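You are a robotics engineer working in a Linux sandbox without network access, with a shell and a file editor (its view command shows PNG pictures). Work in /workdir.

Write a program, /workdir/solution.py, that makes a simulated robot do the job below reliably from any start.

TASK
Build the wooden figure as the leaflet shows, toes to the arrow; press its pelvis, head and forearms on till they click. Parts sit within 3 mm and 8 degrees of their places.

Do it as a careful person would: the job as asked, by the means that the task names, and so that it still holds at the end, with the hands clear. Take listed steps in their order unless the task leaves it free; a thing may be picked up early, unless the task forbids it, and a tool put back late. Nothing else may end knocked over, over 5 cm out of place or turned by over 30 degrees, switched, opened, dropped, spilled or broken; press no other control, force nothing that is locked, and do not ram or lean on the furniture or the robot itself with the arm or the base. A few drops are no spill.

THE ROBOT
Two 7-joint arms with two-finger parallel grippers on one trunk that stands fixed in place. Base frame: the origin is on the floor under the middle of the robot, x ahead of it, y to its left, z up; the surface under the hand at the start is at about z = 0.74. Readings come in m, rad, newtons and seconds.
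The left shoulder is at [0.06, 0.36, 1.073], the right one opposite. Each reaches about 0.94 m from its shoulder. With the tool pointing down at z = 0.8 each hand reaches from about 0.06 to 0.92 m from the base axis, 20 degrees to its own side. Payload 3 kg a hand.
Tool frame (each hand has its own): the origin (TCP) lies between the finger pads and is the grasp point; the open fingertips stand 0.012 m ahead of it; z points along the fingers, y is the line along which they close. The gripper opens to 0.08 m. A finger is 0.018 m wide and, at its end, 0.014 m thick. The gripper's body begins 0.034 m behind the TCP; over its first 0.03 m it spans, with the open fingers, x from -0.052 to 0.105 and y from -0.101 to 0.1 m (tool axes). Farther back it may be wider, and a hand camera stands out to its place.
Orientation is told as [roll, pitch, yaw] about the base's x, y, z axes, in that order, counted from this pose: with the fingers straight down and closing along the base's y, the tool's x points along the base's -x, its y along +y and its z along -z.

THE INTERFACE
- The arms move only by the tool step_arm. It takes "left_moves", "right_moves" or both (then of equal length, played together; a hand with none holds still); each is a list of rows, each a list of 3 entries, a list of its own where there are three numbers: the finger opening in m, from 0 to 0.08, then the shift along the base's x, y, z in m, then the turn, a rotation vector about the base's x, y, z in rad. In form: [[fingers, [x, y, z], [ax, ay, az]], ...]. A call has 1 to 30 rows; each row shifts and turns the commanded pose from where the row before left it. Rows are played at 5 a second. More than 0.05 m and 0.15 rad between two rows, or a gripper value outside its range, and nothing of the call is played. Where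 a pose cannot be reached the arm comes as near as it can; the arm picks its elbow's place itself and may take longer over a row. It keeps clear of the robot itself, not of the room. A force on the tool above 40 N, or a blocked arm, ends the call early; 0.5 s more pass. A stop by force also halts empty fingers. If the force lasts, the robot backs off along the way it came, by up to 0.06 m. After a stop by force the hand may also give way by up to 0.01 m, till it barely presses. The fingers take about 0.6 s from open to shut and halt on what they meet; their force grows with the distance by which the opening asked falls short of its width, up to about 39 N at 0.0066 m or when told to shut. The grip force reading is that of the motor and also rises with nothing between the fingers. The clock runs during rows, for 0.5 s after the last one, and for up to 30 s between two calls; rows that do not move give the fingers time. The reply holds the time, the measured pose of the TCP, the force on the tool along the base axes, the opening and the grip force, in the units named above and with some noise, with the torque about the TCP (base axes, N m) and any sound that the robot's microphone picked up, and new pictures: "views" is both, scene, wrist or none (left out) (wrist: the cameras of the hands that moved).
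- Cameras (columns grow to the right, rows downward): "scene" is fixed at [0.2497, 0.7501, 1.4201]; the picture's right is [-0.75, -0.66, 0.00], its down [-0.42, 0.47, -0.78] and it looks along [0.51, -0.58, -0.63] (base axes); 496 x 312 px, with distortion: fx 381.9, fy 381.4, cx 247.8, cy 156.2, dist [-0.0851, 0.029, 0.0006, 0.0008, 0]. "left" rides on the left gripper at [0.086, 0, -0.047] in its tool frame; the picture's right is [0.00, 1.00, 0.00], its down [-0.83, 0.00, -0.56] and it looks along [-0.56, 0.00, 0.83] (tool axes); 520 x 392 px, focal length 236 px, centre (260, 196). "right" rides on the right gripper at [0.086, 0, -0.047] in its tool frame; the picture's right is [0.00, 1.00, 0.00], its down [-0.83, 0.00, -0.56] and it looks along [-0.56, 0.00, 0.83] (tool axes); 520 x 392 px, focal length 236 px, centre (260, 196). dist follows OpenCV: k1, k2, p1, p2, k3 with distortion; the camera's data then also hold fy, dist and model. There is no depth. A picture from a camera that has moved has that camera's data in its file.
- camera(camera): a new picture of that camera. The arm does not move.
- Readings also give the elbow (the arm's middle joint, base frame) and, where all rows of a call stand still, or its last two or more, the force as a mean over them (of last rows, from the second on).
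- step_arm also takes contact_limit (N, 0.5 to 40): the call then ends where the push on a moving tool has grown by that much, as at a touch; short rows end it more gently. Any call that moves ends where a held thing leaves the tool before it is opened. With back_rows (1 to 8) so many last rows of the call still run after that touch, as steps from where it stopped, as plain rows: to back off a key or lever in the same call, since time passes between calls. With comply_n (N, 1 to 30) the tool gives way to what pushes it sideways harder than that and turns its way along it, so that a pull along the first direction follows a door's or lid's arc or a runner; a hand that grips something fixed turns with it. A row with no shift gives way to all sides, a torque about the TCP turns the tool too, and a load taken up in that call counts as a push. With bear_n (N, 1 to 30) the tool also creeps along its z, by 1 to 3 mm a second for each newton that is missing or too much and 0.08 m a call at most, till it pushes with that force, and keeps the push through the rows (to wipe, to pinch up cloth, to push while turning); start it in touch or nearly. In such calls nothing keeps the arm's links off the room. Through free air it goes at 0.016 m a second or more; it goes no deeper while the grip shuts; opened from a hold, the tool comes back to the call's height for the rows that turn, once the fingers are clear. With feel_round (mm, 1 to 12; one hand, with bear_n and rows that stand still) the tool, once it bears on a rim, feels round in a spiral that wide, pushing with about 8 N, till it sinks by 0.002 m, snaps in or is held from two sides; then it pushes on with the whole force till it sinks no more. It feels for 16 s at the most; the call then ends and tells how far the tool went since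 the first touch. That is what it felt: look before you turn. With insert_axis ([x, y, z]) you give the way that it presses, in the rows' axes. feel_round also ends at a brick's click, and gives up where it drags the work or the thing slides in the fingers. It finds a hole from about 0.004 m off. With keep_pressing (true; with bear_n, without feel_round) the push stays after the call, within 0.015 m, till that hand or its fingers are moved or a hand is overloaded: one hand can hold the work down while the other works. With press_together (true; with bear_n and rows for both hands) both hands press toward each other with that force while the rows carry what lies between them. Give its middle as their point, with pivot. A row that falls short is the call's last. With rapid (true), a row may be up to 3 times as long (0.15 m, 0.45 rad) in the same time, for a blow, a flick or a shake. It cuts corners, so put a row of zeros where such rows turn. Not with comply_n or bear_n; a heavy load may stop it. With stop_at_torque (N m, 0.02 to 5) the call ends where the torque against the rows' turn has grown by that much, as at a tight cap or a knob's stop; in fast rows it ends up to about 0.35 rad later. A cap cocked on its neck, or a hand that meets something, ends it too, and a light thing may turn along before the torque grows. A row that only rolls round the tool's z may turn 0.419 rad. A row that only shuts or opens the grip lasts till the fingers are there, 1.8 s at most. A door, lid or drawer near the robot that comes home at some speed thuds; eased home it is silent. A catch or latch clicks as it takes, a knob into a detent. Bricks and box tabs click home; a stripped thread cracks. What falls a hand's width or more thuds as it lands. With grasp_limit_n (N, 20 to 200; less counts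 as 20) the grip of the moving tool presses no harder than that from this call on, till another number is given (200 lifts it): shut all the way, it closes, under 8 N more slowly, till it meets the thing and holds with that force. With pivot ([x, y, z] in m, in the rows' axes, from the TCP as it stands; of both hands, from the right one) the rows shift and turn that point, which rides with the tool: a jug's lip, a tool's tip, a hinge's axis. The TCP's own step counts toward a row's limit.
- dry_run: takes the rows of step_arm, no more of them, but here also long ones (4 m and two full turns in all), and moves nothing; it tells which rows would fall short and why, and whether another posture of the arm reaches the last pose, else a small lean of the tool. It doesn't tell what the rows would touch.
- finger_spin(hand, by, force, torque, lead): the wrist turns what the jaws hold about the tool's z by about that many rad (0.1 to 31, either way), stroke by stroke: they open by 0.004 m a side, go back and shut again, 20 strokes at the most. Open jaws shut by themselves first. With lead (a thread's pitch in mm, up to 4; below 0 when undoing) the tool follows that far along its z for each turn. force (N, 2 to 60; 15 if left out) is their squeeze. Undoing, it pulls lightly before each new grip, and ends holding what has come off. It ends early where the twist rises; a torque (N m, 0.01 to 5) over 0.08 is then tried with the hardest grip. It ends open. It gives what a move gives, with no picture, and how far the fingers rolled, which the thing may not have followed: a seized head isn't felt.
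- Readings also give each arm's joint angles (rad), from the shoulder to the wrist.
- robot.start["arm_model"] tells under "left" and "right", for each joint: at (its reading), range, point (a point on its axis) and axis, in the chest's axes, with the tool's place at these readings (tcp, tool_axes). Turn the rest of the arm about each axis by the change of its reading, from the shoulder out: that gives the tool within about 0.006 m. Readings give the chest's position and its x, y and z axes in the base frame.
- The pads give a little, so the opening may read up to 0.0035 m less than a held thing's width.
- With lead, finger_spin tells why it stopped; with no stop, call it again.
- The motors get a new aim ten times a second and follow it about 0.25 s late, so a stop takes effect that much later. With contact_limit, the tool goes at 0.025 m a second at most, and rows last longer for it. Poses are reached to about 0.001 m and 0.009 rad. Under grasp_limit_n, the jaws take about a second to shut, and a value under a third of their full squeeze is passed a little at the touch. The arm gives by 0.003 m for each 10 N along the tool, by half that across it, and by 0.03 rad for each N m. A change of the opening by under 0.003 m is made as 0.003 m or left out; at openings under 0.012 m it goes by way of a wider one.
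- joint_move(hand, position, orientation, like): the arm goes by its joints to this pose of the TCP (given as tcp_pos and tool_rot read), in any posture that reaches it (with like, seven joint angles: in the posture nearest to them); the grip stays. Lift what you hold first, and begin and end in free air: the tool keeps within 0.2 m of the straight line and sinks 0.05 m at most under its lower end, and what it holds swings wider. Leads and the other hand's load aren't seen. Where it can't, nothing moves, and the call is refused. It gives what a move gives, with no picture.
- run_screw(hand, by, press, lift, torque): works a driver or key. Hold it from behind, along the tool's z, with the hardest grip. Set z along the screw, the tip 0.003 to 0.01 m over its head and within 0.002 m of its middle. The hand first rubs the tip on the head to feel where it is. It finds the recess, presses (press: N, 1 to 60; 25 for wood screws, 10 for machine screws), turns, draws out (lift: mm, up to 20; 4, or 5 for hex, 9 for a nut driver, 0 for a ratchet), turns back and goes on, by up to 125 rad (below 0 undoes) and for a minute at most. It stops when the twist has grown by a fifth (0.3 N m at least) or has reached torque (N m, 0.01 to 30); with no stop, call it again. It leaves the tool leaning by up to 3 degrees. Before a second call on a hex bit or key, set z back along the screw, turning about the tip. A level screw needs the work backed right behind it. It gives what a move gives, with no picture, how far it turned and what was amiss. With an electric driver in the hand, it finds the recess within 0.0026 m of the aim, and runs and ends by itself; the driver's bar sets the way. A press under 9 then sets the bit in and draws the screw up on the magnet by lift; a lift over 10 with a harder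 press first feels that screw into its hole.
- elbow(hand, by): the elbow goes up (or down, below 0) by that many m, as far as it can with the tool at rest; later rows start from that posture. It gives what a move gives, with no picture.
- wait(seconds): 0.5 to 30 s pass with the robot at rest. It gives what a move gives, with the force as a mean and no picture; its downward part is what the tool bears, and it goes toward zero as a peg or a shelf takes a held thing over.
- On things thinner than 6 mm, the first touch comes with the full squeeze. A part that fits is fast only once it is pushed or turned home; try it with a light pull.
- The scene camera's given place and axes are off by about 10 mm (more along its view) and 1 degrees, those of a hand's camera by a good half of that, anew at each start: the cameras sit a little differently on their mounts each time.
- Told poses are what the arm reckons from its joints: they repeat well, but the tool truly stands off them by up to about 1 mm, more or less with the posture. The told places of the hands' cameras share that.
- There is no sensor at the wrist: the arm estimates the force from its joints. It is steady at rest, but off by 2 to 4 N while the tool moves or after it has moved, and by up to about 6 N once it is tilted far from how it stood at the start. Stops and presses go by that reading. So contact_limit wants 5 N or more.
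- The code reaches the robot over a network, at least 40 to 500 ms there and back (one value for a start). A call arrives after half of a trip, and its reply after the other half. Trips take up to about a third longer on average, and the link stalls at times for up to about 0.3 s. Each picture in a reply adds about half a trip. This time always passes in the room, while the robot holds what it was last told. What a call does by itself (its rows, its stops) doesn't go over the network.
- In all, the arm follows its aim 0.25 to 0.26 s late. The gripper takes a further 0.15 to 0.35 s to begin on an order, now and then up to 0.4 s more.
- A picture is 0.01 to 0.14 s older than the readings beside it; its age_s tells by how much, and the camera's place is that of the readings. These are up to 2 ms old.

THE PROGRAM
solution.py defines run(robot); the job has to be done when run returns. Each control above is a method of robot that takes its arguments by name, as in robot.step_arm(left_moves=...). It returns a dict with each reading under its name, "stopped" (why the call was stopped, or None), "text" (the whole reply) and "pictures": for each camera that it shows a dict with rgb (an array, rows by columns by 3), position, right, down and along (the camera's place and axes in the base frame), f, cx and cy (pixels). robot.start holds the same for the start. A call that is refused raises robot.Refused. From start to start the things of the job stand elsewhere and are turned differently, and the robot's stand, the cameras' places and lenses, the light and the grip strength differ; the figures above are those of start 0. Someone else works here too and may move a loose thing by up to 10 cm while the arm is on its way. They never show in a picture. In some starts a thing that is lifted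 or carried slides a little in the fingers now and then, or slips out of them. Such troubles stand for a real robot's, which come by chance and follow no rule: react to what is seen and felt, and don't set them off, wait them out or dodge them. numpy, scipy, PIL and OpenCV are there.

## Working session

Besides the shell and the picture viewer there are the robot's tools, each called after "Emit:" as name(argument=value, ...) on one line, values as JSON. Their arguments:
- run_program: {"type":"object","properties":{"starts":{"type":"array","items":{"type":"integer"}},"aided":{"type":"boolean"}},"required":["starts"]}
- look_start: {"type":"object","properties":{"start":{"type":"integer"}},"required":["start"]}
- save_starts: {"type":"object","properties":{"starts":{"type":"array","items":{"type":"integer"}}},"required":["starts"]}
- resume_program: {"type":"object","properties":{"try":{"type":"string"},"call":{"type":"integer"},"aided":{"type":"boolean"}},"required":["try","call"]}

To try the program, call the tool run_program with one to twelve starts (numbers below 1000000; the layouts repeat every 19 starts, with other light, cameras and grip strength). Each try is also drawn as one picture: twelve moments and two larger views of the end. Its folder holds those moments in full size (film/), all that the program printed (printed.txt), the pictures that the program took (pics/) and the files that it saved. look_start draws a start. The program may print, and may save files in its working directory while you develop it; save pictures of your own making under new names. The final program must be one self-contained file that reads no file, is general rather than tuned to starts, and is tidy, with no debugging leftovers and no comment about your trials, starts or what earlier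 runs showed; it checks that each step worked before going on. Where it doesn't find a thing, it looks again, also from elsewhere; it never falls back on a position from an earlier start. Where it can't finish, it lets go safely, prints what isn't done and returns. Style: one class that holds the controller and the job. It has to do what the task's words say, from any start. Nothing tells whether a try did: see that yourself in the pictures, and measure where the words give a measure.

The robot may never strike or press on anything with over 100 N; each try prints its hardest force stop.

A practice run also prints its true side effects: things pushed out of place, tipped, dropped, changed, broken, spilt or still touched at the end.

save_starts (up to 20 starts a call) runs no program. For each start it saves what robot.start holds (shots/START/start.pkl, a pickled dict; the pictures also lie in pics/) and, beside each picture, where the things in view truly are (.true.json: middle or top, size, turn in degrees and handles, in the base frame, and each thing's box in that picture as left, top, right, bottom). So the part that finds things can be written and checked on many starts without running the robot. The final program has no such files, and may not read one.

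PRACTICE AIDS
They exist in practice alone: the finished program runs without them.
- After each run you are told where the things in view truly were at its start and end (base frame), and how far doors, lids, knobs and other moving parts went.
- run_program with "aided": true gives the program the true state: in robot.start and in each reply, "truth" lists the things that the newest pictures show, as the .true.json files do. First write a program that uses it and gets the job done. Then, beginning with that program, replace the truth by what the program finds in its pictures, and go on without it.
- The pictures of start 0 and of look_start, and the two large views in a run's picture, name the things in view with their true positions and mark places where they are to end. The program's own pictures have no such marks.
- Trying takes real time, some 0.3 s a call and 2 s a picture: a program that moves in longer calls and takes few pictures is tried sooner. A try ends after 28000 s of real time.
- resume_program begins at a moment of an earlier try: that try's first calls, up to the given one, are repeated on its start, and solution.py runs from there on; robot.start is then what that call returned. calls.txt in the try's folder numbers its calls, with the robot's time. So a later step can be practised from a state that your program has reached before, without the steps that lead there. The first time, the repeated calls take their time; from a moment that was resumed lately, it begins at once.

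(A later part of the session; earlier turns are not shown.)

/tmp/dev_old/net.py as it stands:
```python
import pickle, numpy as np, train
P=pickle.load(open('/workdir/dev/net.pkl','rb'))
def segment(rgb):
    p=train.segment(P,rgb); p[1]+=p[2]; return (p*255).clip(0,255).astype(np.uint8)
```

```bash
cd /workdir/dev; cat job.py
```

```text
from sight import *

HOVER = 0.025
LIFT = 0.045
ROUND = ("shin", "knee", "thigh", "waist", "neck", "head", "upper arm")
CLICKING = ("pelvis", "head", "forearm")
# Where each part is gripped: the point and the width in mm, the line of closing (None: any across the part), a cost.
GRIPS = {
    "base": [((0, 0, 166), 32, X, 0), ((14, 0, 170), 4, Y, 3), ((-14, 0, 170), 4, Y, 3)],
    "foot": [((0, 0, 8), 18, X, 0), ((0, -12.5, 5), 45, Y, 2), ((0, 0, 7.5), 15, Z, 2)],
    "shin": [((0, 0, 43), 20, None, 0), ((0, 0, 30), 19, None, 1), ((0, 0, 29), 58, Z, 3)],
    "knee": [((0, 0, 7), 18, None, 0), ((0, 0, 7), 14, Z, 3)],
    "thigh": [((0, 0, 44), 24, None, 0), ((0, 0, 32), 23, None, 1), ((0, 0, 29), 58, Z, 3)],
    "pelvis": [((0, 0, 15), 52, X, 0), ((0, 0, 15), 29, Y, 1), ((10, 0, 16), 32, Z, 3), ((-10, 0, 16), 32, Z, 3),
               ((0, 0, 112), 6, X, 4), ((0, 0, 112), 6, Y, 4)],
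    "waist": [((0, 0, 8.5), 26, None, 0), ((0, 0, 8.5), 17, Z, 3)],
    "chest": [((0, 0, 41), 32, Y, 0), ((0, 0, 30), 32, Y, 1), ((0, 0, 16), 49, X, 1), ((0, 0, 25), 50, Z, 3),
              *[((side * x, 0, z), width, Y, 3) for side in (1, -1) for x, z, width in ((14, 44, 31), (31, 42, 19), (45, 54, 4.6))]],
    "neck": [((0, 0, 6), 17, None, 0), ((0, 0, 6), 12, Z, 3)],
    "head": [((0, 0, 22), 29, None, 0), ((0, 0, 20.5), 41, Z, 3)],
    "upper arm": [((0, 0, 31), 17, None, 0), ((0, 0, 20), 18, None, 0.2), ((0, 0, 30.5), 61, Z, 3)],
    "forearm": [((0, 0, 55), 8.5, Y, 0), ((0, 0, 28), 12.5, None, 1.5)],
}
# The ways of their own that may point up when parts are put down, with costs; the others stand or lie on any side.
RESTS = {"pelvis": [((0, 1, -0.11), 0), ((0, -1, -0.11), 0)],
         "foot": [(Z, 0), (X, 2), (-X, 2), ((0.85, 0, -0.53), 4), ((-0.85, 0, -0.53), 4)]}


def figure_seats():
    """The parts' places in the leaflet's order: each on a pin of its carrier, with its pose there and the pin's length."""
    seats = {"base": SimpleNamespace(name="base", kind="base", part=None)}

    def add(kind, hand, carrier, at, pin):
        name, side = f"{hand} {kind}".strip(), -HANDS.get(hand, 0)
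        spins = np.radians(np.arange(0, 360, 30) if kind in ROUND else side * np.array([35, 50, 65]) if kind == "foot" else [0, 180])
        seats[name] = SimpleNamespace(name=name, kind=kind, hand=hand, side=side, carrier=seats[carrier], pin=pin / 1000,
                                      at=pose(at[:3, 3] / 1000, at[:3, :3]), spins=spins, spin=0.0, part=None)

    for (kind, z), hand in itertools.product((("foot", 22), ("shin", 37), ("knee", 95), ("thigh", 109)), HANDS):
        add(kind, hand, "base", pose([-14 * HANDS[hand], 0, z]), 184 - z)
    add("pelvis", "", "base", pose([0, 0, 168]), 16)
    for kind, z in (("waist", 32), ("chest", 48.8), ("neck", 100), ("head", 112.5)):
        add(kind, "", "pelvis", pose([0, 0, z]), 127 - z)
    for hand in HANDS:
        add("upper arm", hand, "chest", shoulder(-HANDS[hand]) @ pose([0, 0, 9]), 18.5)
    for hand in HANDS:
        add("forearm", hand, hand + " upper arm", pose([0, 0, 50.8]), 10.2)
    return seats


def home_of(seat):
    return seat.carrier.part.T @ seat.at


def goals_of(seat):
    """The poses in which a part may end on a seat, each with the heights over it at which it may be let go."""
    depths = [seat.pin] if seat.kind in CLICKING else [seat.pin - 0.001, seat.pin - 0.004, 0.07, 0.055, 0.04, 0.03, 0.02]
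    heights = [seat.pin - depth for depth in depths if depth <= min(seat.pin, 0.08)]
    return [SimpleNamespace(T=home_of(seat) @ turn(Z, spin), axis=home_of(seat)[:3, 2], spin=spin, hover=seat.pin + HOVER,
                            heights=heights, cost=0.0) for spin in seat.spins]


def facing(place):
    """The base's pose at a place, with its arrow toward the robot."""
    return pose(place) @ turn(Z, -np.pi / 2)


def behind(places, site, spread):
    """Whether places lie behind a site, as the robot sees it, and no farther than spread to its side."""
    return (places[..., 0] > site[0] - 0.05) & (abs(places[..., 1] - site[1]) < spread)


def table_goal(T, cost):
    return SimpleNamespace(T=T, axis=Z, hover=0.035, heights=[0.0] if abs(T[2, 2]) > 0.9 else [0.0, 0.003, 0.0055], cost=cost)


class Job(Sight):
    def __init__(self, robot):
        super().__init__(robot)
        self.seats = figure_seats()
        self.seats["base"].part = self.base
        self.site = None
        self.in_doubt, self.searches = False, 0

    # ---- planning ----

    def viewpoints(self, hand, T, opening, points, load=None):
        """Two tool poses behind T, some way apart, from which to look at what lies before it; or None."""
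        poses = np.array([T @ pose([0, aside, -0.06]) for aside in (0, 0.04, -0.04, 0.06, -0.06)])
        free = self.gripper_room(poses, opening, points) > 0.005
        if load:
            tree, skin = load
            free &= [tree.query(apply(T, skin), distance_upper_bound=0.02)[0].min() > 0.008 for T in poses]
        stretch = np.linalg.norm(poses[:, :3, 3] - 0.21 * T[:3, 2] - self.arms[hand]["points"][1], axis=1)
        pairs = [[a, b] for a, b in ((1, 2), (3, 0), (4, 0)) if free[[0, a, b]].all()]
        return list(poses[min(pairs, key=lambda pair: max(*stretch[pair], 0.73))]) if pairs else None

    def grasps(self, part, points):
        """The ways in which the gripper fits round a part where it stands; far ones may be taken with the very fingertips."""
        points, grasps = np.vstack([points, apply(part.T, SHAPES[part.kind].skin)]), []
        outward = min((middle_of(part) - arm["points"][1] for arm in self.arms.values()), key=np.linalg.norm)
        for point, width, line, cost in GRIPS[part.kind]:
            point, width = apply(part.T, np.array(point) / 1000), width / 1000
            if line is not None:
                lines = [part.T[:3, :3] @ line * side for side in (1, -1)]
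            elif abs(part.T[2, 2]) > 0.95:
                lines = [unit(np.cross(part.T[:3, 2], apply(turn(Z, k * np.pi / 6), outward * [1, 1, 0]))) for k in range(12)]
            else:
                lines = [unit(np.cross(part.T[:3, 2], Z)) * side for side in (1, -1)]
            lines = [unit(line * [1, 1, 0.3]) if abs(line[2]) < 0.15 else line for line in lines if abs(line[2]) < 0.45]
            tilts = [15, 27, 38, 49, 62] + [75, 90] * (part.mounted and part is not self.base)
            for line, tilt in itertools.product(lines, np.radians([0] + tilts + [-tilt for tilt in tilts])):
                T = frame(point, line[2] * line - Z, np.cross(Z, line)) @ turn(Y, tilt)
                for shy in (0, 0.008):
                    grasp = self.fitted(backed(T, shy), point, width, points)
                    if grasp:
                        lean = np.arccos(np.clip(-T[:3, 2] @ part.T[:3, 2], -1, 1)) if part.mounted else abs(tilt)
                        grasp.grip, grasp.cost = inv(grasp.tool) @ part.T, grasp.cost + cost + lean + 50 * shy
                        grasps.append(grasp)
                        if np.linalg.norm(outward) < 0.89 or T[:3, 2] @ unit(outward) < 0.5:
                            break
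        return grasps

    def fitted(self, T, point, width, points):
        """A grasp at tool pose T, raised till the fingertips are off the table, if the pads still meet the point and there is room."""
        for spare in (0.016, 0.008):
            tips = apply(T, np.vstack([block(*box.T) for box in gripper_boxes(width + spare)[:4]]))
            tool = shifted(T, max((self.level(tips) + 0.0012 - tips[:, 2]).max(), 0) * Z)
            x, _, z = apply(inv(tool), point)
            if abs(x) < 0.0065 and z < 0.0102:
                room = self.gripper_room([backed(tool, by) for by in (0, 0.02, 0.045)], width + spare, points).min()
                if room > 0.002:
                    return SimpleNamespace(tool=tool, width=width, opening=width + spare,
                                           cost=30 * np.hypot(x, z) + 60 * (0.016 - spare) + 100 * max(0.006 - room, 0))
        return None

    def placing(self, hand, kind, grip, width, goals, points, tree):
        """The best way for a hand with this grip on a part to bring it to one of the goals, or None."""
        ways, chains, load = [], [], (tree, apply(grip, SHAPES[kind].skin[::5]))
        for goal in goals:
            final = goal.T @ inv(grip)
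            hover = shifted(final, goal.hover * goal.axis)
            if final[2, 2] > 0.45 or self.gripper_room([hover], width + 0.008, points)[0] < 0.006:
                continue
            for height in goal.heights:
                end = shifted(final, height * goal.axis)
                room = self.gripper_room([end, shifted(end, 0.012 * goal.axis), backed(end, 0.03), backed(end, 0.06)], width + 0.008, points).min()
                if room > 0.002:
                    viewpoints = self.viewpoints(hand, hover, width, points, load)
                    if viewpoints:
                        ways.append(SimpleNamespace(goal=goal, height=height, hover=hover, viewpoints=viewpoints,
                                                    cost=goal.cost + 0.3 * goal.heights.index(height) + 100 * max(0.007 - room, 0)))
                        chains.append(viewpoints + [hover, end, backed(end, 0.06)])
                    break
        if ways:
            for way, posture, cost in zip(ways, *self.reach(hand, chains, tree)):
                way.posture, way.cost = posture, way.cost + cost
        return min((way for way in ways if np.isfinite(way.cost)), key=lambda way: way.cost, default=None)

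    def reachable(self, hand, grasps, points, tree):
        """Those grasps that a hand can look at, take and go on with, the best first, with viewpoints and posture."""
        shoulder = self.arms[hand]["points"][1]
        ways = [SimpleNamespace(grasp=grasp, hand=hand, viewpoints=self.viewpoints(hand, grasp.tool, OPEN, points))
                for grasp in grasps if np.linalg.norm(backed(grasp.tool, 0.21)[:3, 3] - shoulder) < 0.81]
        ways = [way for way in ways if way.viewpoints]
        if ways:
            for way, posture, cost in zip(ways, *self.reach(hand, [w.viewpoints + [w.grasp.tool, w.grasp.after] for w in ways], tree)):
                way.posture, way.cost = posture, cost + way.grasp.cost - HANDS[hand] * way.grasp.tool[1, 3]
        return sorted((way for way in ways if np.isfinite(way.cost)), key=lambda way: way.cost)

    def plan(self, part, goals, ignored=()):
        """The best hand and grasp to bring a part to one of the goals (with none: to press it where it is), or None."""
        points, around = self.obstacles(part, *ignored), self.obstacles(*ignored)
        tree, best, grasps = cKDTree(points), None, self.grasps(part, points)
        for grasp in grasps:
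            grasp.after = shifted(grasp.tool, -0.008 * part.T[:3, 2] if goals is None else LIFT * Z)
        grasps = [grasp for grasp in grasps if self.gripper_room([grasp.after], grasp.width, points)[0] > 0.001]
        onward = {}
        for way in sorted((way for hand in HANDS for way in self.reachable(hand, grasps, around, tree)), key=lambda way: way.cost):
            if best and way.cost + 0.2 >= best.cost:
                break
            key = (way.hand, *np.round(way.grasp.grip[:3, 2 * (part.kind in ROUND):] * 300).ravel())
            if key not in onward:
                onward[key] = SimpleNamespace(cost=0.0) if goals is None else self.placing(
                    way.hand, part.kind, way.grasp.grip, way.grasp.width, goals, points, tree)
            if onward[key] and (not best or way.cost + onward[key].cost < best.cost):
                best, way.part, way.cost = way, part, way.cost + onward[key].cost
        return best

    def lies_free(self, kind, T, tree):
        """Whether a part at this pose would rest on one level, well on the table and clear of everything."""
        skin = apply(T, SHAPES[kind].skin[::3])
        return tree.query(skin)[0].min() > 0.008 and np.ptp(self.level(skin)) == 0 and skin[:, 0].min() > self.front + 0.015

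    def free_spots(self, part):
        """Goals for putting a part down where there is room and the hands can reach; as it is held, if need be."""
        places = block(np.arange(max(self.front + 0.04, 0.4), 0.8, 0.015), np.arange(-0.48, 0.48, 0.015), [TABLE])
        places[:, 2], points = self.level(places), self.obstacles(part)
        size = np.linalg.norm(SHAPES[part.kind].skin - SHAPES[part.kind].middle, axis=1).max() if part.kind in ("pelvis", "chest") else 0.02
        low = np.minimum(cKDTree(points[:, :2]).query(places[:, :2])[0], abs(board_distance(self.boards, places)))
        room = cKDTree(points[points[:, 2] > BOARD + 0.0085][:, :2]).query(places[:, :2])[0]
        cost = abs(places[:, 1]) + 0.7 * abs(places[:, 0] - 0.55) + 5 * np.maximum(0.08 - room, 0) + 5 * np.maximum(size + 0.01 - low, 0)
        cost[(low < 0.02) | (room < 0.04) | (np.linalg.norm(places - self.site, axis=1) < 0.16) | behind(places, self.site, 0.17)] = np.inf
        rests = [(np.array(upward, float), extra) for upward, extra in RESTS.get(part.kind, [(Z, 0), (Y, 2), (-Y, 2)])]
        if all(upward @ part.T[2, :3] < 0.99 for upward, _ in rests):
            rests.append((part.T[2, :3], 9))
        rests = [(upward, extra and extra + 3 * (upward @ part.T[2, :3] > 0.99)) for upward, extra in rests]
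        goals, tree = [], cKDTree(points)
        while np.isfinite(cost.min()) and len(goals) < 72:
            place, price = places[cost.argmin()], 5 * cost.min()
            poses = [(resting(part.kind, upward, k * np.pi / 4, place), extra)
                     for upward, extra in rests for k in range(8)]
            if part in self.held.values():
                depth = max(apply(part.grip, SHAPES[part.kind].skin)[:, 2].max(), 0.014)
                poses += [(frame(place + depth * Z, -Z, turn(Z, k * np.pi / 2)[:3, 0]) @ part.grip, 14) for k in range(4)]
            goals += [table_goal(T, price + extra) for T, extra in poses if self.lies_free(part.kind, T, tree)]
            cost[np.linalg.norm(places - place, axis=1) < 0.07] = np.inf
        return goals

    # ---- handling ----

    def views_from(self, hand, way):
        """Two pictures, from the viewpoints of a grasp or a placing."""
        self.travel(hand, way.viewpoints[0], way.posture)
        return [self.look(hand), self.look(hand, way.viewpoints[1])]

    def grip(self, plan):
        """Look at the part closely and grip it as planned."""
        hand, part, grasp = plan.hand, plan.part, plan.grasp
        self.opening[hand] = OPEN
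        views = self.views_from(hand, plan)
        if part.mounted:
            self.measure_mounted(part, views)
        else:
            self.recognise(part, views)
        near = [g for g in self.grasps(part, self.obstacles(part)) if g.width == grasp.width
                and np.linalg.norm(gap(g.tool, grasp.tool)[1]) < 0.25 and np.linalg.norm(gap(g.tool, grasp.tool)[0]) < 0.025]
        near = [g for g in near if settle(self.arms[hand], g.tool[None], self.joints(hand)[None], 12, margin=0.08, pull=0.0)[1][0]]
< truncated lines 239-340 >
....free_spots(part))

    def persist(self, step, *arguments, tries=8):
        """Do a step; after a mishap empty the hands, find what is astray and try another way. Gives what is amiss, if anything."""
        self.shunned = []
        for _ in range(tries):
            try:
                self.empty_hands()
                if self.in_doubt:
                    self.search()
                return step(*arguments)
            except (Stuck, self.robot.Refused) as mishap:
                amiss = str(mishap)
                print(f"Mishap: {amiss}.")
                self.shunned += [self.last_goal] if self.last_goal else []
        return amiss

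    # ---- the figure ----

    def crowds(self, part, sites, room=None):
        """Whether a loose part would be under the base at each site, or too near the figure to be gripped."""
        if room is None:
            room = 0.018 if part.kind in ROUND and abs(part.T[2, 2]) > 0.95 else 0.03
        return cKDTree(apply(part.T, SHAPES[part.kind].skin)[:, :2]).query(sites[..., :2])[0] < 0.068 + room

    def shut_off(self, part):
        """Whether the figure, once it has grown as far as this part, would keep both arms from it."""
        poses, seats = {"base": facing(self.site)}, list(self.seats.values())
        seats = seats[:max(k for k, seat in enumerate(seats) if seat.kind == part.kind) + 1]
        for seat in seats[1:]:
            poses[seat.name] = poses[seat.carrier.name] @ seat.at
        points = np.vstack([self.fixtures] + [apply(poses[seat.name], SHAPES[seat.kind].skin) for seat in seats if seat.kind != part.kind])
        grasps = self.grasps(part, points)
        for grasp in grasps:
            grasp.after = shifted(grasp.tool, LIFT * Z)
        return not any(len(self.reachable(hand, grasps, points, cKDTree(points))) > 1 for hand in HANDS)

    def base_places(self, width):
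        places = block(np.arange(self.front + 0.08, 0.76, 0.01), np.arange(-width, width, 0.01), [TABLE])
        return places[board_distance(self.boards, places) > 0.073]

    def move_base(self, place):
        """Stand the base at a place with its arrow toward the robot, in two goes if need be; tells whether it stands so."""
        goals = [table_goal(facing(place) @ turn(Z, yaw), 4 * abs(yaw) + 2 * bool(yaw)) for yaw in np.radians(np.arange(-180, 180, 30))]
        for _ in range(4):
            shift, twist = gap(self.base.T, facing(place))
            if np.linalg.norm(shift) < 0.012 and abs(twist[2]) < 0.12:
                return True
            plan = self.plan(self.base, goals) or self.uncover(self.base, goals) and self.plan(self.base, goals)
            if not plan:
                break
            self.pick(plan)
            self.put_down(plan.hand, goals)
        return False

    def remove(self, part):
        """Set a part aside, and first what keeps the gripper from it; tells whether that was possible."""
        return self.set_aside(part) or self.uncover(part, self.free_spots(part)) and self.set_aside(part)

    def make_way(self, part):
        """Move the base aside if it keeps the arms from a good grip on a part."""
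        def cost(base_pose):
            stood, self.base.T = self.base.T, base_pose
            plan = self.plan(part, self.free_spots(part))
            self.base.T = stood
            return plan.grasp.cost if plan else 100

        places, enough = self.base_places(0.5), cost(None) + 1.5
        places = places[cKDTree(self.obstacles(self.base)[:, :2]).query(places[:, :2])[0] > 0.078]
        while len(places) and cost(self.base.T) > enough:
            place = places[np.linalg.norm(places - self.site, axis=1).argmin()]
            if cost(facing(place)) < enough:
                self.move_base(place)
            places = places[np.linalg.norm(places - place, axis=1) > 0.035]

    def set_base(self):
        """Clear a site where both hands can work, fetch forward what the figure would shut off, and stand the base there."""
        if self.base.T is None:
            self.lose(self.base, "can't be found")
        places = self.base_places(0.15)
        cost = 2 * abs(places[:, 0] - 0.6) + 3 * abs(places[:, 1]) + 0.08 * sum(self.crowds(part, places) for part in self.loose())
        while np.isfinite(cost.min(initial=np.inf)):
            self.site = places[cost.argmin()]
            awkward = [part for part in sorted(self.loose(), key=lambda part: part.T[0, 3])
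                       if self.crowds(part, self.site) or behind(middle_of(part), self.site, 0.4) and self.shut_off(part)]
            for part in [part for part in awkward if not self.set_aside(part, 3.0)]:
                self.make_way(part)
                self.remove(part)
            if not any(self.crowds(part, self.site, 0.008) for part in self.loose()) and self.move_base(self.site):
                return
            cost[np.linalg.norm(places - self.site, axis=1) < 0.025] = np.inf
        raise Stuck("the base can't be stood in reach")

    def tool_over(self, hand, seat, height, aside=(0, 0, 0)):
        """The tool pose that holds its part so high over the seat, shifted and turned aside if need be."""
        return home_of(seat) @ pose([*aside[:2], height]) @ turn(Z, seat.spin + aside[2]) @ inv(self.held[hand].grip)

    def over_seat(self, hand, seat):
        """Where the held part's hole is, seen from its seat."""
        return (inv(home_of(seat)) @ self.tool(hand) @ self.held[hand].grip)[:3, 3]

    def sink(self, hand, seat, height, step):
        """Push the held part along its pin down to a height, giving way to the pin; tells whether it got there freely."""
        goal = shifted(self.tool(hand), (height - self.over_seat(hand, seat)[2]) * home_of(seat)[:3, 2])
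        return not self.slide(hand, goal, step=step, contact_limit=9, comply_n=2)["stopped"]

    def thread(self, hand, seat):
        """Slip the held part over the tip of its pin and on as far as the hand may go, feeling for the hole if need be."""
        way, carrier, tip = self.way_to(hand, goals_of(seat)), seat.carrier.part, apply(seat.at, seat.pin * Z)
        part, seat.spin, views = self.held[hand], way.goal.spin, self.views_from(hand, way)
        deepest = max(way.height, 0.003) if seat.kind in CLICKING else way.height
        self.measure_mounted(carrier, views)
        turns = [(0, 0, 1), (0, 0, -1)] * (seat.kind in ("pelvis", "chest"))
        for aside in np.array([(0, 0, 0), (0, 0, 0), *turns, (1, 0, 0), (-1, 0, 0), (0, 1, 0), (0, -1, 0)]) * [0.0015, 0.0015, 0.09]:
            if np.linalg.norm((inv(part.grip) - inv(part.taken))[:3, 3]) > 0.009:
                raise Stuck(f"the {seat.kind} has slid too far in the fingers")
            self.way_out[hand] = self.tool_over(hand, seat, way.goal.hover)
            self.measure_mounted(carrier, views + [self.look(hand, self.tool_over(hand, seat, seat.pin + 0.014))], tip)
            self.slide(hand, self.tool_over(hand, seat, seat.pin + 0.003, aside), step=0.005)
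            if self.sink(hand, seat, seat.pin - 0.007, 0.0008) and deepest < seat.pin - 0.008:
                self.sink(hand, seat, deepest, 0.003)
            self.look(hand)
            *off, height = self.over_seat(hand, seat)
            if np.hypot(*off) < 0.0035 and height < seat.pin - 0.005:
                return
            self.slide(hand, shifted(self.tool(hand), (seat.pin + 0.014 - height) * home_of(seat)[:3, 2]), step=0.005)
            views = [self.look(hand, T) for T in way.viewpoints]
        raise Stuck(f"the {seat.kind} doesn't go on its pin")

    def press(self, hand, seat, clicks):
        """Press the held part home, harder each time, till so many clicks have been heard in all."""
        rows = [[0.0, list(-0.0006 * home_of(seat)[:3, 2]), [0, 0, 0]]] * 14
        for force in (12, 22, 32):
            yielding = {"comply_n": 2} if seat.kind != "forearm" else {}
            self.call("step_arm", **{hand + "_moves": rows}, contact_limit=force, **yielding)
            if self.clicks >= clicks:
                return

    def assume(self, seat, part):
        seat.part, part.mounted, part.T = part, True, home_of(seat) @ turn(Z, seat.spin)

    def confirm(self, seat, *views):
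        """Whether a seat's part is seen on it, in these views or in new ones; if not, it counts as gone astray."""
        part = seat.part
        if views and self.sits(part, views) or self.sits(part, self.views_of(middle_of(part), 2, 0.5)):
            return True
        seat.part, part.mounted, part.T = None, False, None
        return False

    def mount(self, seat):
        """Put a part on its seat and see that it sits there; one that has gone astray may have slid on by itself."""
        astray = [part for part in self.parts if part.kind == seat.kind and part.T is None]
        if astray and not seat.part:
            self.assume(seat, astray[0])
        if seat.part and self.confirm(seat):
            return
        hand = self.fetch(seat)
        part, clicks = self.held[hand], self.clicks
        self.thread(hand, seat)
        self.assume(seat, part)
        if seat.kind in CLICKING:
            self.press(hand, seat, clicks + 1)
        if not self.confirm(seat, self.let_go(hand)):
            self.lose(part, "doesn't sit on its pin")

    def fasten(self):
        """Press the clicking parts again, the last one first, till each of them has been heard to take."""
        seats = [seat for seat in self.seats.values() if seat.kind in CLICKING and seat.part]
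        for seat in seats[::-1]:
            plan = self.clicks < len(seats) and self.plan(seat.part, None)
            if plan:
                self.grip(plan)
                self.press(plan.hand, seat, len(seats))
                self.let_go(plan.hand)
        if self.clicks < len(seats):
            raise Stuck("no click was heard")

    def inspect(self):
        """See that the head and the arms are still on, and put back what is not."""
        for seat in self.seats.values():
            if seat.kind in ("head", "upper arm", "forearm"):
                self.mount(seat)
        self.fasten()

    def foot_angle(self, seat):
        """Look at a foot on its rod and tell by how much its toes are turned outward."""
        views = self.views_of(apply(home_of(seat), [0, -0.01, 0.008]), 2, 0.9)
        self.measure_mounted(self.base, views)
        self.find_spin(seat.part, views)
        return (seat.side * gap(home_of(seat), seat.part.T)[1][2] + 1.2) % (2 * np.pi) - 1.2

    def stroke(self, seat, start, end, ignored=()):
        """The best way to turn a foot with a fingertip against its side or, where there is no room, on its instep; or None."""
        points, side, way = self.obstacles(seat.part, *ignored), seat.side, np.sign(start - end)
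        tree, choices = cKDTree(points), []
        for on_top, opening, tilt, flip in itertools.product((False, True), (0.03, 0.06), (0.3, 0.5), (1, -1)):
            reach = opening / 2 + 0.007
            place = [side * reach, -0.022, 0.0101] if on_top else [side * way * (reach + 0.017), -0.028, 0.0025 + 0.009 * np.sin(tilt)]
            touch = backed(frame(place, [0, np.sin(tilt), -np.cos(tilt)], flip * Y), 0.012)
            angles = np.linspace(start, end - 0.35 * way, 4) if on_top else np.linspace(start + 0.2 * way, end, 4)
            arc = [home_of(seat) @ turn(Z, side * angle) @ touch for angle in angles]
            chain = [backed(arc[0], 0.05), *arc, backed(arc[-1], 0.05)]
            room = self.gripper_room(chain, opening, points).min()
            for hand in HANDS if room > 0.002 else ():
                (posture,), (cost,) = self.reach(hand, [chain], tree)
                choices.append((cost + 9 * on_top + 0.5 * self.parked(hand) - 50 * room, hand, posture, chain, opening, on_top))
        return min((choice for choice in choices if np.isfinite(choice[0])), key=lambda choice: choice[0], default=None)

    def nudge(self, seat, start, end):
        """Turn a foot on its rod from one angle to another."""
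        while not (stroke := self.stroke(seat, start, end)):
            if not self.clear_round(self.base, lambda blockers: self.stroke(seat, start, end, blockers)):
                raise Stuck(f"the {seat.name} can't be reached")
        (_, hand, posture, chain, opening, on_top), side, way = stroke, seat.side, np.sign(start - end)
        self.travel(hand, chain[0], posture)
        self.fingers(hand, opening, 1)
        self.way_out[hand] = chain[0]
        if self.slide(hand, backed(chain[1], 0.004 * on_top), step=0.005, contact_limit=9)["stopped"]:
            raise Stuck(f"a finger met something on its way to the {seat.name}")
        self.way_out[hand] = chain[-1]
        self.slide(hand, *[backed(T, -0.0012 * on_top) for T in chain[1:-1]], step=0.004)
        self.slide(hand, shifted(chain[-2], 0.002 * side * way * home_of(seat)[:3, 0] * (not on_top)), chain[-1], step=0.008)
        self.way_out[hand] = None

    def square(self, seat):
        """Turn a foot till its toes point the arrow's way."""
        aim, angle = 0.02, self.foot_angle(seat)
        for _ in range(6):
            if abs(angle) < 0.06:
                return
            end = max(aim, angle - 1.2) if angle > 0 else 0.0
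            self.nudge(seat, angle, end)
            before, angle = angle, self.foot_angle(seat)
            if end == aim and before > 0 and abs(angle) < 0.2:
                aim += 0.01 - angle
        raise Stuck(f"the {seat.name} doesn't turn to the arrow")

    def steps(self):
        """What is to be done, in order: the words for it, the method and its seats, and whether all later steps need it."""
        squaring = [(f"turn the {hand} foot to the arrow", self.square, [self.seats[hand + " foot"]], False) for hand in HANDS]
        steps = [("find the parts", self.explore, [], True), ("stand the base in reach", self.set_base, [], True)]
        for seat in list(self.seats.values())[1:]:
            steps += squaring * (seat.kind == "pelvis") + [(f"put the {seat.name} on", self.mount, [seat], True)]
            steps += [step for step in squaring if step[2][0] is seat]
            steps += [("press the clicking parts home", self.fasten, [], False)] * (seat.kind in CLICKING)
        return steps + squaring + [("see that the figure stands whole", self.inspect, [], False)]

    def build(self):
        steps, undone = self.steps(), {}
        for k, (words, method, seats, needed) in enumerate(steps):
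            undone[words] = self.persist(method, *seats, tries=8 if needed else 3)
            if undone[words] and needed:
                undone.update({later[0]: "not begun" for later in steps[k + 1:]})
                break
        self.in_doubt = False
        for hand in HANDS:
            undone[f"take the {hand} hand away"] = self.persist(self.park, hand, tries=2)
        print("\n".join(f"Not done: {words} ({amiss})." for words, amiss in undone.items() if amiss) or "The figure is built.")
```

```bash
cd /workdir/dev; cat sight.py motion.py
```

```text
from find import *
from net import segment

# Views of the table's left half: where the camera is, the spot that it looks at, and the way that the fingers point.
SURVEY = [((0.40, 0.38, 1.07), (0.58, 0.38), (1, 0)), ((0.36, 0.12, 1.07), (0.50, 0.12), (1, 0.3)),
          ((0.58, 0.04, 1.12), (0.60, 0.28), (0.4, 1)), ((0.58, 0.12, 1.13), (0.74, 0.06), (1, -0.4)),
          ((0.70, 0.20, 1.11), (0.84, 0.10), (1, -0.8)), ((0.66, 0.34, 1.11), (0.79, 0.36), (1, 0.1)),
          ((0.56, 0.44, 1.10), (0.62, 0.24), (0.2, -1)), ((0.56, 0.28, 1.12), (0.52, 0.30), (1, 0.2))]


def middle_of(part):
    return apply(part.T, SHAPES[part.kind].middle)


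class Sight(Motion):
    # ---- seeing ----

    def bodies(self, *ignored):
        """The pieces and poses of all known parts, standing or held."""
        held = [(part, self.tool(hand) @ part.grip) for hand, part in self.held.items() if part and part not in ignored]
        return [(SHAPES[part.kind].pieces, T) for part, T in [(part, part.T) for part in self.standing(*ignored)] + held]

    def loose(self, *ignored):
        return [part for part in self.standing(*ignored) if not part.mounted]

    def look(self, hand, *goals, step=0.015, settling=False):
        """Take a picture, after a short move if there is a goal; what the hand holds is measured in it."""
        if goals:
            reply = self.slide(hand, *goals, step=step, views="wrist")
        else:
            reply = self.fingers(hand, self.opening[hand], 1, views="wrist")
        if reply["stopped"]:
            raise Stuck("the hand was stopped on its way")
        picture = reply["pictures"][hand]
        view = SimpleNamespace(rgb=picture["rgb"], maps=segment(picture["rgb"]), told=told_camera(picture), f=picture["f"],
                               centre=np.array([picture["cx"], picture["cy"]]) - 0.5, tool=self.tool(hand))
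        view.T = nudged(view.told, self.mount_error[hand])
        view.hand = [(finger_pieces(self.width(hand)), view.tool)]
        part = self.held[hand]
        if part:
            self.measure_grip(hand, view, settling)
            view.hand.append((SHAPES[part.kind].pieces, view.tool @ part.grip))
        view.clear = clear_mask(view)
        return view

    def holds(self, hand):
        return self.width(hand) > 0.45 * self.held[hand].width

    def measure_grip(self, hand, view, settling):
        """Find how the held part sits: it settles along the fingers as they shut, and may slide down or pivot later."""
        part = self.held[hand]
        if not self.holds(hand):
            raise Stuck(f"the {part.kind} has slipped out")
        others, down = self.bodies(part), Z if settling else unit(-view.tool[2, :3] * [1, 0, 1])
        axes = frame([0, 0, 0], down, Y)[:3, :3]
        slack = [0.0004, 0.0003, 0.0015] if settling else [0.0002, 0.0001, 0.0004]
        roll = 0.03 if part.kind == "pelvis" else 0.004
        T, share, count = fit(part.kind, part.grip, [view], others, slack, [0.01, roll, roll], axes, 0.003, riding=True)
        if share < 0.75:
            starts = [shifted(turn(Y, pivot) @ part.grip, drop * down) for drop in (0, -0.004, 0.005, 0.011, 0.018) for pivot in (0, 0.25, -0.25)]
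            roll = 0.15 if part.kind in ("knee", "waist", "head", "pelvis") else 0.015
            slid = max((fit(part.kind, start, [view], others, [0.001, 0.001, 0.004], [0.15, roll, roll], axes, 0.005, riding=True)
                        for start in starts), key=lambda result: result[1] ** 2 * result[2])
            if slid[1] > share + 0.12:
                T, share, count = slid
        if share < 0.45:
            raise Stuck(f"the {part.kind} doesn't sit in the fingers as it should")
        part.grip = T

    def overview(self, hand):
        """Views of the table's half on a hand's side; with each search they lie farther from the usual places."""
        views, mirror = [], np.array([1, HANDS[hand], 1])
        for eye, at, heading in SURVEY:
            stray = self.random.uniform(-1, 1, 3) * (0.008 + 0.015 * min(self.searches, 3))
            for aside in ((0, 0, 0), (-0.04, 0, 0.07), (-0.08, 0.03, 0.14)):
                goal = aimed((np.add(eye, aside) + stray) * mirror, (np.append(at, TABLE) + 2 * stray * [1, 1, 0]) * mirror,
                             np.append(heading, 0) * mirror)
                if self.gripper_room([goal], OPEN, self.obstacles())[0] > 0.025:
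                    try:
                        self.travel(hand, goal)
                    except Stuck:
                        continue
                    self.opening[hand] = OPEN
                    views.append(self.look(hand))
                    break
        return views

    def explore(self):
        """Calibrate the hands' cameras and map the table."""
        views = []
        for hand in HANDS:
            seen = self.overview(hand)
            self.mount_error[hand], misfit = calibrate(seen)
            if misfit > 0.001:
                seen += self.overview(hand)
                self.mount_error[hand], misfit = calibrate(seen)
            views += seen
        self.map_table(views)
        self.in_doubt = any(part.T is None for part in self.parts)

    def map_table(self, views):
        (self.front, self.back, self.end), self.boards, easel = find_scenery(views)
        self.take_stock(views)
        taken = cKDTree(self.obstacles()[len(self.fixtures):, :2])
        pegs = [peg for peg in find_pegs(views, self.boards) if taken.query(peg[:2])[0] > 0.004]
        pegs += [part.T[:3, 3] for part in self.loose() if part.T[2, 2] > 0.99 and board_distance(self.boards, part.T[:3, 3]) < 0]
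        self.fixtures = np.vstack([easel] + [block([x - 0.001, x + 0.001], [y - 0.001, y + 0.001], BOARD + np.array([0.003, 0.008]))
                                             for x, y, _ in pegs])

    def take_stock(self, views):
        """Find the figure and all loose parts anew."""
        T = find_base(views, [(SHAPES[part.kind].pieces, inv(self.base.T) @ part.T) for part in self.parts[1:] if part.mounted])
        if T is not None:
            if self.base.T is not None:
                self.move_figure(T @ inv(self.base.T))
            self.base.T = T
        loose = [part for part in self.parts if not part.mounted]
        for part in loose:
            part.T = None
        known = self.bodies() + [(ROD_ROOM, part.T) for part in self.standing() if part is self.base]
        for kind, T in find_parts(views, [part.kind for part in loose], self.level, (self.front, self.end), (self.back, 0.7), known):
            next(part for part in loose if part.kind == kind and part.T is None).T = T

    def search(self):
        """Look over the whole table again."""
        self.take_stock([view for hand in HANDS for view in self.overview(hand)])
        self.in_doubt = False
        self.searches = self.searches + 1 if any(part.T is None for part in self.parts) else 0

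    def views_of(self, point, count, elevation):
        """Pictures of a point on the figure from so many sides."""
        points, views = self.obstacles(), []
        tree, options = cKDTree(points), []
        for azimuth, rise in itertools.product(np.radians(np.arange(90, 271, 22.5)), (elevation, elevation + 0.3)):
            toward = np.array([np.cos(azimuth) * np.cos(rise), np.sin(azimuth) * np.cos(rise), np.sin(rise)])
            for sense in (1, -1):
                T = aimed(point + 0.19 * toward, point, sense * toward * [1, 1, 0])
                if self.gripper_room([T], OPEN, points)[0] > 0.012:
                    options.append((toward, T, abs(azimuth - np.pi) + rise))
        choices = [[cost + extra + 0.5 * self.parked(hand), hand, toward, T, posture] for hand in HANDS if options
                   for (toward, T, extra), posture, cost in zip(options, *self.reach(hand, [[o[1]] for o in options], tree))]
        while len(views) < count:
            cost, hand, toward, T, posture = min(choices, key=lambda choice: choice[0], default=[np.inf] * 5)
            if not np.isfinite(cost):
                raise Stuck("there is no place to look from")
            self.travel(hand, T, posture)
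            views.append(self.look(hand))
            choices = [choice for choice in choices if choice[1] == hand and choice[2] @ toward < 0.88]
        return views

    def move_figure(self, change):
        for part in self.parts:
            if part.mounted:
                part.T = change @ part.T

    def lose(self, part, why):
        """Give up what was believed about a part's place."""
        self.in_doubt = True
        if not part.mounted:
            part.T = None
        raise Stuck(f"the {part.kind} {why}")

    def recognise(self, part, views):
        """Measure a loose part in close views; it may turn out to be of another kind, or to be gone."""
        others, kind = self.bodies(part), part.kind
        rivals = [p for p in self.parts if not p.mounted and p not in self.held.values()
                  and 0.55 < SHAPES[p.kind].volume / SHAPES[kind].volume < 1.8]
        found = identify(views, apply(part.T, SHAPES[kind].skin), {p.kind for p in rivals}, self.level, others, [(kind, part.T)])
        best = max(found, key=lambda k: found[k][0] * (1.03 if k == kind else 1), default=None)
        if best is not None:
            T, share, _ = fit(best, found[best][1], views, others, *leeway(found[best][1]), search=0.002)
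        if best is None or share < 0.55:
            self.lose(part, "is not where it was")
        part.T = T
        if best != kind:
            next(p for p in rivals if p.kind == best).kind, part.kind = kind, best
            raise Stuck(f"what looked like the {kind} is the {best}")

    def measure_mounted(self, part, views, tip=None):
        """Measure the base or a mounted part in close views, most of all round a pin's tip (a point of the part)."""
        others = self.bodies(part, *self.held.values())
        turn_slack = [0.002, 0.002, 0.05] if part is self.base else [0.01, 0.01, 0.06]
        T, share, count = fit(part.kind, part.T, views, others, [0.003, 0.003, 0.001], turn_slack, search=0.006)
        if share < 0.5 or count < 20:
            self.lose(part, "of the figure is not where it was")
        if tip is not None:
            T = fit(part.kind, T, views, others, 0.0005, 1e-4, search=0.0015, near=tip)[0]
        spin = turn(Z, gap(part.T, T)[1][2] * (part is self.base))
        self.move_figure(pose(apply(T, SHAPES[part.kind].middle) * [1, 1, 0]) @ spin @ pose(-middle_of(part) * [1, 1, 0]))
        part.T = T

    def find_spin(self, foot, views):
        """Find how a foot is turned on its rod."""
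        gain = judge(views, apply(foot.T, 0.008 * Z), 0.05, 0.0015, self.bodies(foot))
        T = max((foot.T @ turn(Z, angle) for angle in np.arange(0, 2 * np.pi, 0.12)), key=lambda T: gain("foot", T))
        fitted = fit("foot", T, views, self.bodies(foot), 0.0007, [0.003, 0.003, 0.1], search=0.003)[0]
        foot.T = T @ turn(Z, gap(T, fitted)[1][2])

    def sits(self, part, views):
        """Whether views show a mounted part where it should be."""
        if part.kind == "foot":
            self.find_spin(part, views)
        axes = part.T[:3, :3]
        T, share, count = fit(part.kind, part.T, views, self.bodies(part), [0.0015, 0.0015, 0.002], [0.015, 0.015, 0.3], axes, 0.004)
        return share > 0.6 and count > 12 and np.linalg.norm(gap(part.T, T)[0]) < 0.004
from shapes import *
from scipy.spatial import cKDTree
from scipy.sparse.csgraph import dijkstra
import itertools

HANDS = {"left": 1, "right": -1}
OPEN = 0.08
WALL_GAP = 0.02
MOUNT = frame([0.086, 0, -0.047], [-0.56, 0, 0.83], Y)


class Stuck(Exception):
    """A step could not be done as planned."""


def euler(R):
    """Roll, pitch and yaw of a tool orientation, as the robot tells them."""
    R = R @ TOOL_DOWN
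    roll = np.arctan2(R[2, 1], R[2, 2])
    R = R @ turn(X, -roll)[:3, :3]
    return [roll, np.arctan2(-R[2, 0], R[2, 2]), np.arctan2(-R[0, 1], R[1, 1])]


def shifted(T, by):
    return pose(T[:3, 3] + by, T[:3, :3])


def gap(A, B):
    """The shift and the turn, in base axes, that lead from pose A to pose B."""
    return B[:3, 3] - A[:3, 3], Rotation.from_matrix(B[:3, :3] @ A[:3, :3].T).as_rotvec()


def aimed(eye, at, heading):
    """The tool pose that puts its camera at eye, looking at a point, with the fingers toward heading."""
    along = unit(np.subtract(at, eye))
    return frame(eye, along, np.cross(heading, along)) @ inv(MOUNT)


def arm_balls(arm, q):
    """Centres and radii of balls around the forearm, the wrist and (the last five) the gripper."""
    points, axes, tool = forward(arm, q)
    elbow, wrist = points[:, 3], points[:, 4]
    along, inward = arm["axes"][0, 2] * axes[:, 4], arm["axes"][0, 2] * axes[:, 5]
    forearm = [(0, -0.005, 0.058), (0, 0.04, 0.06), (0, 0.085, 0.06), (0.06, 0.08, 0.055), (0.12, 0.06, 0.06), (0.18, 0.035, 0.065),
               (0.24, 0.005, 0.066), (0.31, 0, 0.068)]
    balls = [(wrist - back * along + aside * inward, radius) for back, aside, radius in forearm]
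    balls += [(elbow + side * 0.06 * axes[:, 3], 0.075) for side in (1, -1)]
    local = [((0, 0, -0.2), 0.055), ((0, 0, -0.25), 0.05), ((0, 0, -0.01), 0.035), ((0, 0, -0.09), 0.06),
             ((0, 0.07, -0.08), 0.055), ((0, -0.07, -0.08), 0.055), ((0.08, 0, -0.055), 0.035)]
    balls += [(tool[:, :3, 3] + tool[:, :3, :3] @ centre, radius) for centre, radius in local]
    return np.stack([centre for centre, _ in balls], 1), np.array([radius for _, radius in balls]), tool


def other(hand):
    return "right" if hand == "left" else "left"


def backed(T, by):
    """A tool pose drawn back along the fingers."""
    return T @ pose([0, 0, -by])


class Motion:
    def __init__(self, robot):
        self.robot = robot
        self.state = dict(robot.start)
        self.clicks = 0
        self.arms = {hand: arm_from(robot.start, hand) for hand in HANDS}
        self.opening = {hand: OPEN for hand in HANDS}
        self.held = {hand: None for hand in HANDS}
        self.trail = {hand: [self.joints(hand)] for hand in HANDS}
        self.parking = {}
        for hand, side in HANDS.items():
            q, cost = postures(self.arms[hand], frame([0.34, 0.38 * side, 1.14], -Z, -X)[None])
            self.parking[hand] = q[0, cost.argmin()]
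        self.random = np.random.default_rng(0)
        self.way_out = {hand: None for hand in HANDS}
        self.last_goal, self.shunned = None, []
        self.parts = [SimpleNamespace(number=k, kind=kind, T=None, mounted=kind == "base") for k, kind in enumerate(STOCK)]
        self.base, self.boards = self.parts[0], []
        self.mount_error = {hand: np.zeros(6) for hand in HANDS}
        self.fixtures = block(np.arange(0.3, 1.0, 0.02), np.arange(-0.6, 0.7, 0.02), [TABLE + 0.19])
        self.fixtures[(self.fixtures[:, 0] > 0.75) & (self.fixtures[:, 1] > -0.05), 2] = TABLE + 0.25
        self.front, self.back, self.end = 0.3, 1.0, -0.52

    # ---- moving ----

    def call(self, control, **arguments):
        reply = getattr(self.robot, control)(**arguments)
        self.state.update(reply)
        heard = " ".join(line for line in reply["text"].splitlines() if line.startswith("heard"))
        self.clicks += heard.count("snap") + heard.count("click") - heard.count("pop")
        return reply

    def tool(self, hand):
        rotation = Rotation.from_euler("xyz", self.state[hand + "_tool_rot"]).as_matrix()
        return pose(self.state[hand + "_tcp_pos"], rotation @ TOOL_DOWN)

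    def joints(self, hand):
        return np.array(self.state[hand + "_joint angles"])

    def width(self, hand):
        return self.state[hand + "_grip_width"]

    def rows(self, hand, goals, step):
        """Rows that lead the tool from pose to pose in straight lines."""
        rows = []
        for here, goal in zip([self.tool(hand)] + goals, goals):
            shift, twist = gap(here, goal)
            count = min(int(max(np.linalg.norm(shift) / step, np.linalg.norm(twist) / 0.08)) + 1, 29 // len(goals))
            rows += [[self.opening[hand], list(shift / count), list(twist / count)]] * count
        return rows + [[self.opening[hand], [0, 0, 0], [0, 0, 0]]]

    def slide(self, hand, *goals, step=0.015, **options):
        return self.call("step_arm", **{hand + "_moves": self.rows(hand, list(goals), step)}, **options)

    def fingers(self, hand, opening, rows=3, **options):
        self.opening[hand] = opening
        return self.call("step_arm", **{hand + "_moves": [[opening, [0, 0, 0], [0, 0, 0]]] * rows}, **options)

    def standing(self, *ignored):
        """The parts whose places are known and that are in no hand."""
        return [part for part in self.parts if part.T is not None and part not in ignored + tuple(self.held.values())]

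    def obstacles(self, *ignored):
        return np.vstack([self.fixtures] + [apply(part.T, SHAPES[part.kind].skin) for part in self.standing(*ignored)])

    def level(self, points):
        """The height of what lies under points: the table, a board or the figure's base."""
        z = np.where(board_distance(self.boards, points) < 0.002, BOARD, TABLE)
        if self.base in self.standing():
            z = np.where(np.linalg.norm(points[..., :2] - self.base.T[:2, 3], axis=-1) < 0.069, TABLE + 0.022, z)
        return z

    def wall_distance(self, points):
        return np.minimum(self.back - points[..., 0], points[..., 1] - self.end + WALL_GAP)

    def gripper_room(self, tools, opening, points):
        """How far the gripper stays from the points, the table and the walls at each tool pose, up to 3 cm."""
        tools, boxes = np.array(tools), gripper_boxes(opening)
        corners = np.vstack([block(*box.T) for box in boxes])
        low, high = corners.min(0) - 0.03, corners.max(0) + 0.03
        middle = tools[:, :3, 3] - 0.08 * tools[:, :3, 2]
        points = points[((points > middle.min(0) - 0.19) & (points < middle.max(0) + 0.19)).all(1)]
        room = []
        for T in tools:
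            local = (points - T[:3, 3]) @ T[:3, :3]
            local = local[((local > low) & (local < high)).all(1)]
            room.append(box_distance(boxes, local).min(initial=0.03))
        placed = corners @ tools[:, :3, :3].transpose(0, 2, 1) + tools[:, None, :3, 3]
        return np.minimum(room, np.minimum(placed[..., 2] - self.level(placed) + 0.002, self.wall_distance(placed) - 0.005).min(1))

    def arm_room(self, hand, q, tree):
        """How far the arm behind the gripper stays from obstacles, walls and the other arm in each posture."""
        centres, radii, _ = arm_balls(self.arms[hand], q)
        second = other(hand)
        aside = self.joints(second) if self.held[second] else self.parking[second]
        apart = np.linalg.norm(centres[:, :, None] - arm_balls(self.arms[second], aside[None])[0], axis=-1) - radii[:, None] - radii
        centres, radii = centres[:, :-5], radii[:-5]
        near = np.minimum(tree.query(centres, distance_upper_bound=0.12)[0], self.wall_distance(centres))
        near = np.minimum(near, centres[..., 2] - BOARD)
        return np.minimum((near - radii).min(1), apart.min((1, 2)))

    def room(self, hand, q, space):
        """How far the whole arm stays from everything in each posture; what it holds is also kept over the table."""
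        tools, tree = forward(self.arms[hand], q)[2], space.tree
        room = np.minimum(self.arm_room(hand, q, tree), self.gripper_room(tools, self.width(hand), tree.data))
        part = self.held[hand]
        if part:
            skin = apply(part.grip, SHAPES[part.kind].skin[::3]) @ tools[:, :3, :3].transpose(0, 2, 1) + tools[:, None, :3, 3]
            near = np.minimum(tree.query(skin, distance_upper_bound=0.03)[0], skin[..., 2] - BOARD)
            room = np.min([room, near.min(1), self.wall_distance(skin).min(1), tools[:, 0, 3] - self.front + space.overhang], 0)
            if part.kind == "base":
                room[(tools @ part.grip)[:, 2, 2] < 0.96] = -1
        return room

    def reach(self, hand, chains, tree):
        """For each chain of nearby tool poses, the best posture at its first pose and its cost (infinite: none)."""
        arm, chains = self.arms[hand], np.array(chains)
        q, cost = postures(arm, chains[:, 0])
        cost = cost + 0.05 * abs(q - self.joints(hand)).max(2)
        for T in (T for side, T in self.shunned if side == hand):
            cost += 1.5 * np.exp(-(((chains[:, 0] - T) * [2, 2, 2, 20]) ** 2).sum((1, 2)))[:, None]
        which = np.nonzero(np.isfinite(cost))
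        if len(which[0]):
            following = q[which]
            room = self.arm_room(hand, following, tree)
            fine = room > 0.012
            for k in range(1, chains.shape[1]):
                before = following
                following, met = settle(arm, chains[which[0], k], before, 7, margin=0.08, pull=0.0)
                fine &= met & (abs(following - before).max(1) < 0.7) & (self.arm_room(hand, following, tree) > 0.005)
            cost[which] = np.where(fine, cost[which] + 30 * np.maximum(0.04 - room, 0), np.inf)
        best = cost.argmin(1)
        return q[np.arange(len(q)), best], cost.min(1)

    def waypoints(self, hand, start, goal, scatter):
        """The start, the goal, and raised, withdrawn or earlier postures to go by, strewn wider with scatter."""
        arm, seeds, vias = self.arms[hand], [], []
        for q, T in zip((start, goal), forward(arm, np.array([start, goal]))[2]):
            inward = unit((arm["points"][0] - T[:3, 3]) * [1, 1, 0])
            for back, rise, draw in [(0.05, 0.02, 0), (0, 0.08, 0), (0.03, 0.16, 0.03), (0.08, 0.05, 0.1), (0, 0.27, 0.12)] * (1 + 2 * scatter):
                vias.append(shifted(backed(T, back), rise * Z + draw * inward + self.random.normal(0, 0.025 * scatter, 3)))
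                seeds.append(q + self.random.normal(0, 0.1 * scatter, 7))
        q, met = settle(arm, np.array(vias), np.array(seeds), 12, margin=0.1, pull=0.0)
        hubs = start + self.random.uniform(0, 1, (16, 7)) * (goal - start)
        hubs[:, :4] += self.random.uniform(0.3, 1, (16, 1)) * ([0.0, -0.3, 0.0, 2.0] - hubs[:, :4])
        return np.vstack([start, goal, q[met], hubs, self.parking[hand], *self.trail[hand][-5:]])

    def passable(self, hand, ends, rooms, space):
        """Whether the joints can go straight from one posture to another; rooms tell how tight the two ends are."""
        count = int(np.clip(np.linalg.norm((ends[1] - ends[0]) * [40, 40, 30, 30, 18, 18, 8]), 4, 60))
        q, steps = np.linspace(*ends, count), np.arange(count)
        track = forward(self.arms[hand], q)[2][:, :3, 3]
        swing = np.linalg.norm(track - np.linspace(track[0], track[-1], count), axis=1).max()
        first, last = rooms - 0.2 * abs(rooms)
        need = np.minimum(first + 0.002 * (steps - 1), last + 0.002 * (steps[::-1] - 1))
        need = np.clip(need, min(0.003, rooms.min() - 0.001), space.margin)
        return (swing < 0.19 and track[:, 2].min() > track[[0, -1], 2].min() - 0.04
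                and all((self.room(hand, q[k::3], space) >= need[k::3]).all() for k in range(3)))

    def travel(self, hand, goal, posture=None):
        """Go to a tool pose in free air by the joints, round whatever is in the way; an idle other hand goes aside."""
        if not self.held[other(hand)] and posture is not self.parking[hand]:
            self.park(other(hand))
        tree, self.last_goal = cKDTree(self.obstacles()), (hand, goal)
        if posture is None:
            (posture,), (cost,) = self.reach(hand, [[goal]], tree)
            if not np.isfinite(cost):
                raise Stuck("a pose is out of reach")
        for scatter, margin, overhang in ((0, 0.02, 0.01), (1, 0.015, 0.04), (1, 0.01, 0.1), (2, 0.005, 0.3)):
            if self.route(hand, goal, posture, SimpleNamespace(tree=tree, scatter=scatter, margin=margin, overhang=overhang)):
                return
        raise Stuck("there is no free way")

    def route(self, hand, goal, posture, space):
        """Look for the shortest free chain of joint moves to a posture and follow it; tells whether there was one."""
        nodes = self.waypoints(hand, self.joints(hand), posture, space.scatter)
        tools, rooms = forward(self.arms[hand], nodes)[2], self.room(hand, nodes, space)
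        tools[1] = goal
        length, checked, here = abs(nodes[:, None] - nodes).max(2) + 0.7, set(), 0
        length[2:, 2:] += 4 * np.maximum(TABLE + 0.4 - np.minimum.outer(tools[2:, 2, 3], tools[2:, 2, 3]), 0)
        length[2:][rooms[2:] < 0.6 * space.margin] = np.inf
        while here != 1:
            onward, legs = dijkstra(length.T, indices=1, return_predecessors=True)[1], []
            if onward[here] < 0 or len(checked) > 150 * (1 + space.scatter):
                return False
            while not legs or legs[-1][1] != 1:
                at = legs[-1][1] if legs else here
                legs.append((at, onward[at]))
            unchecked = [leg for leg in legs if leg not in checked]
            if unchecked:
                leg = unchecked[-1]
                checked.add(leg)
                if not self.passable(hand, nodes[list(leg)], rooms[list(leg)], space):
                    length[leg] = np.inf
                continue
            ahead = onward[here]
            try:
                reply = self.call("joint_move", hand=hand, position=list(tools[ahead, :3, 3]),
                                  orientation=euler(tools[ahead, :3, :3]), like=list(nodes[ahead]))
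            except self.robot.Refused:
                length[here, ahead] = np.inf
                continue
            if reply["stopped"]:
                raise Stuck("the arm was stopped on its way")
            self.trail[hand].append(self.joints(hand))
            here = ahead
        return True

    def parked(self, hand):
        return abs(self.joints(hand) - self.parking[hand]).max() < 0.1

    def park(self, hand):
        if not self.parked(hand):
            self.travel(hand, forward(self.arms[hand], self.parking[hand][None])[2][0], self.parking[hand])
```

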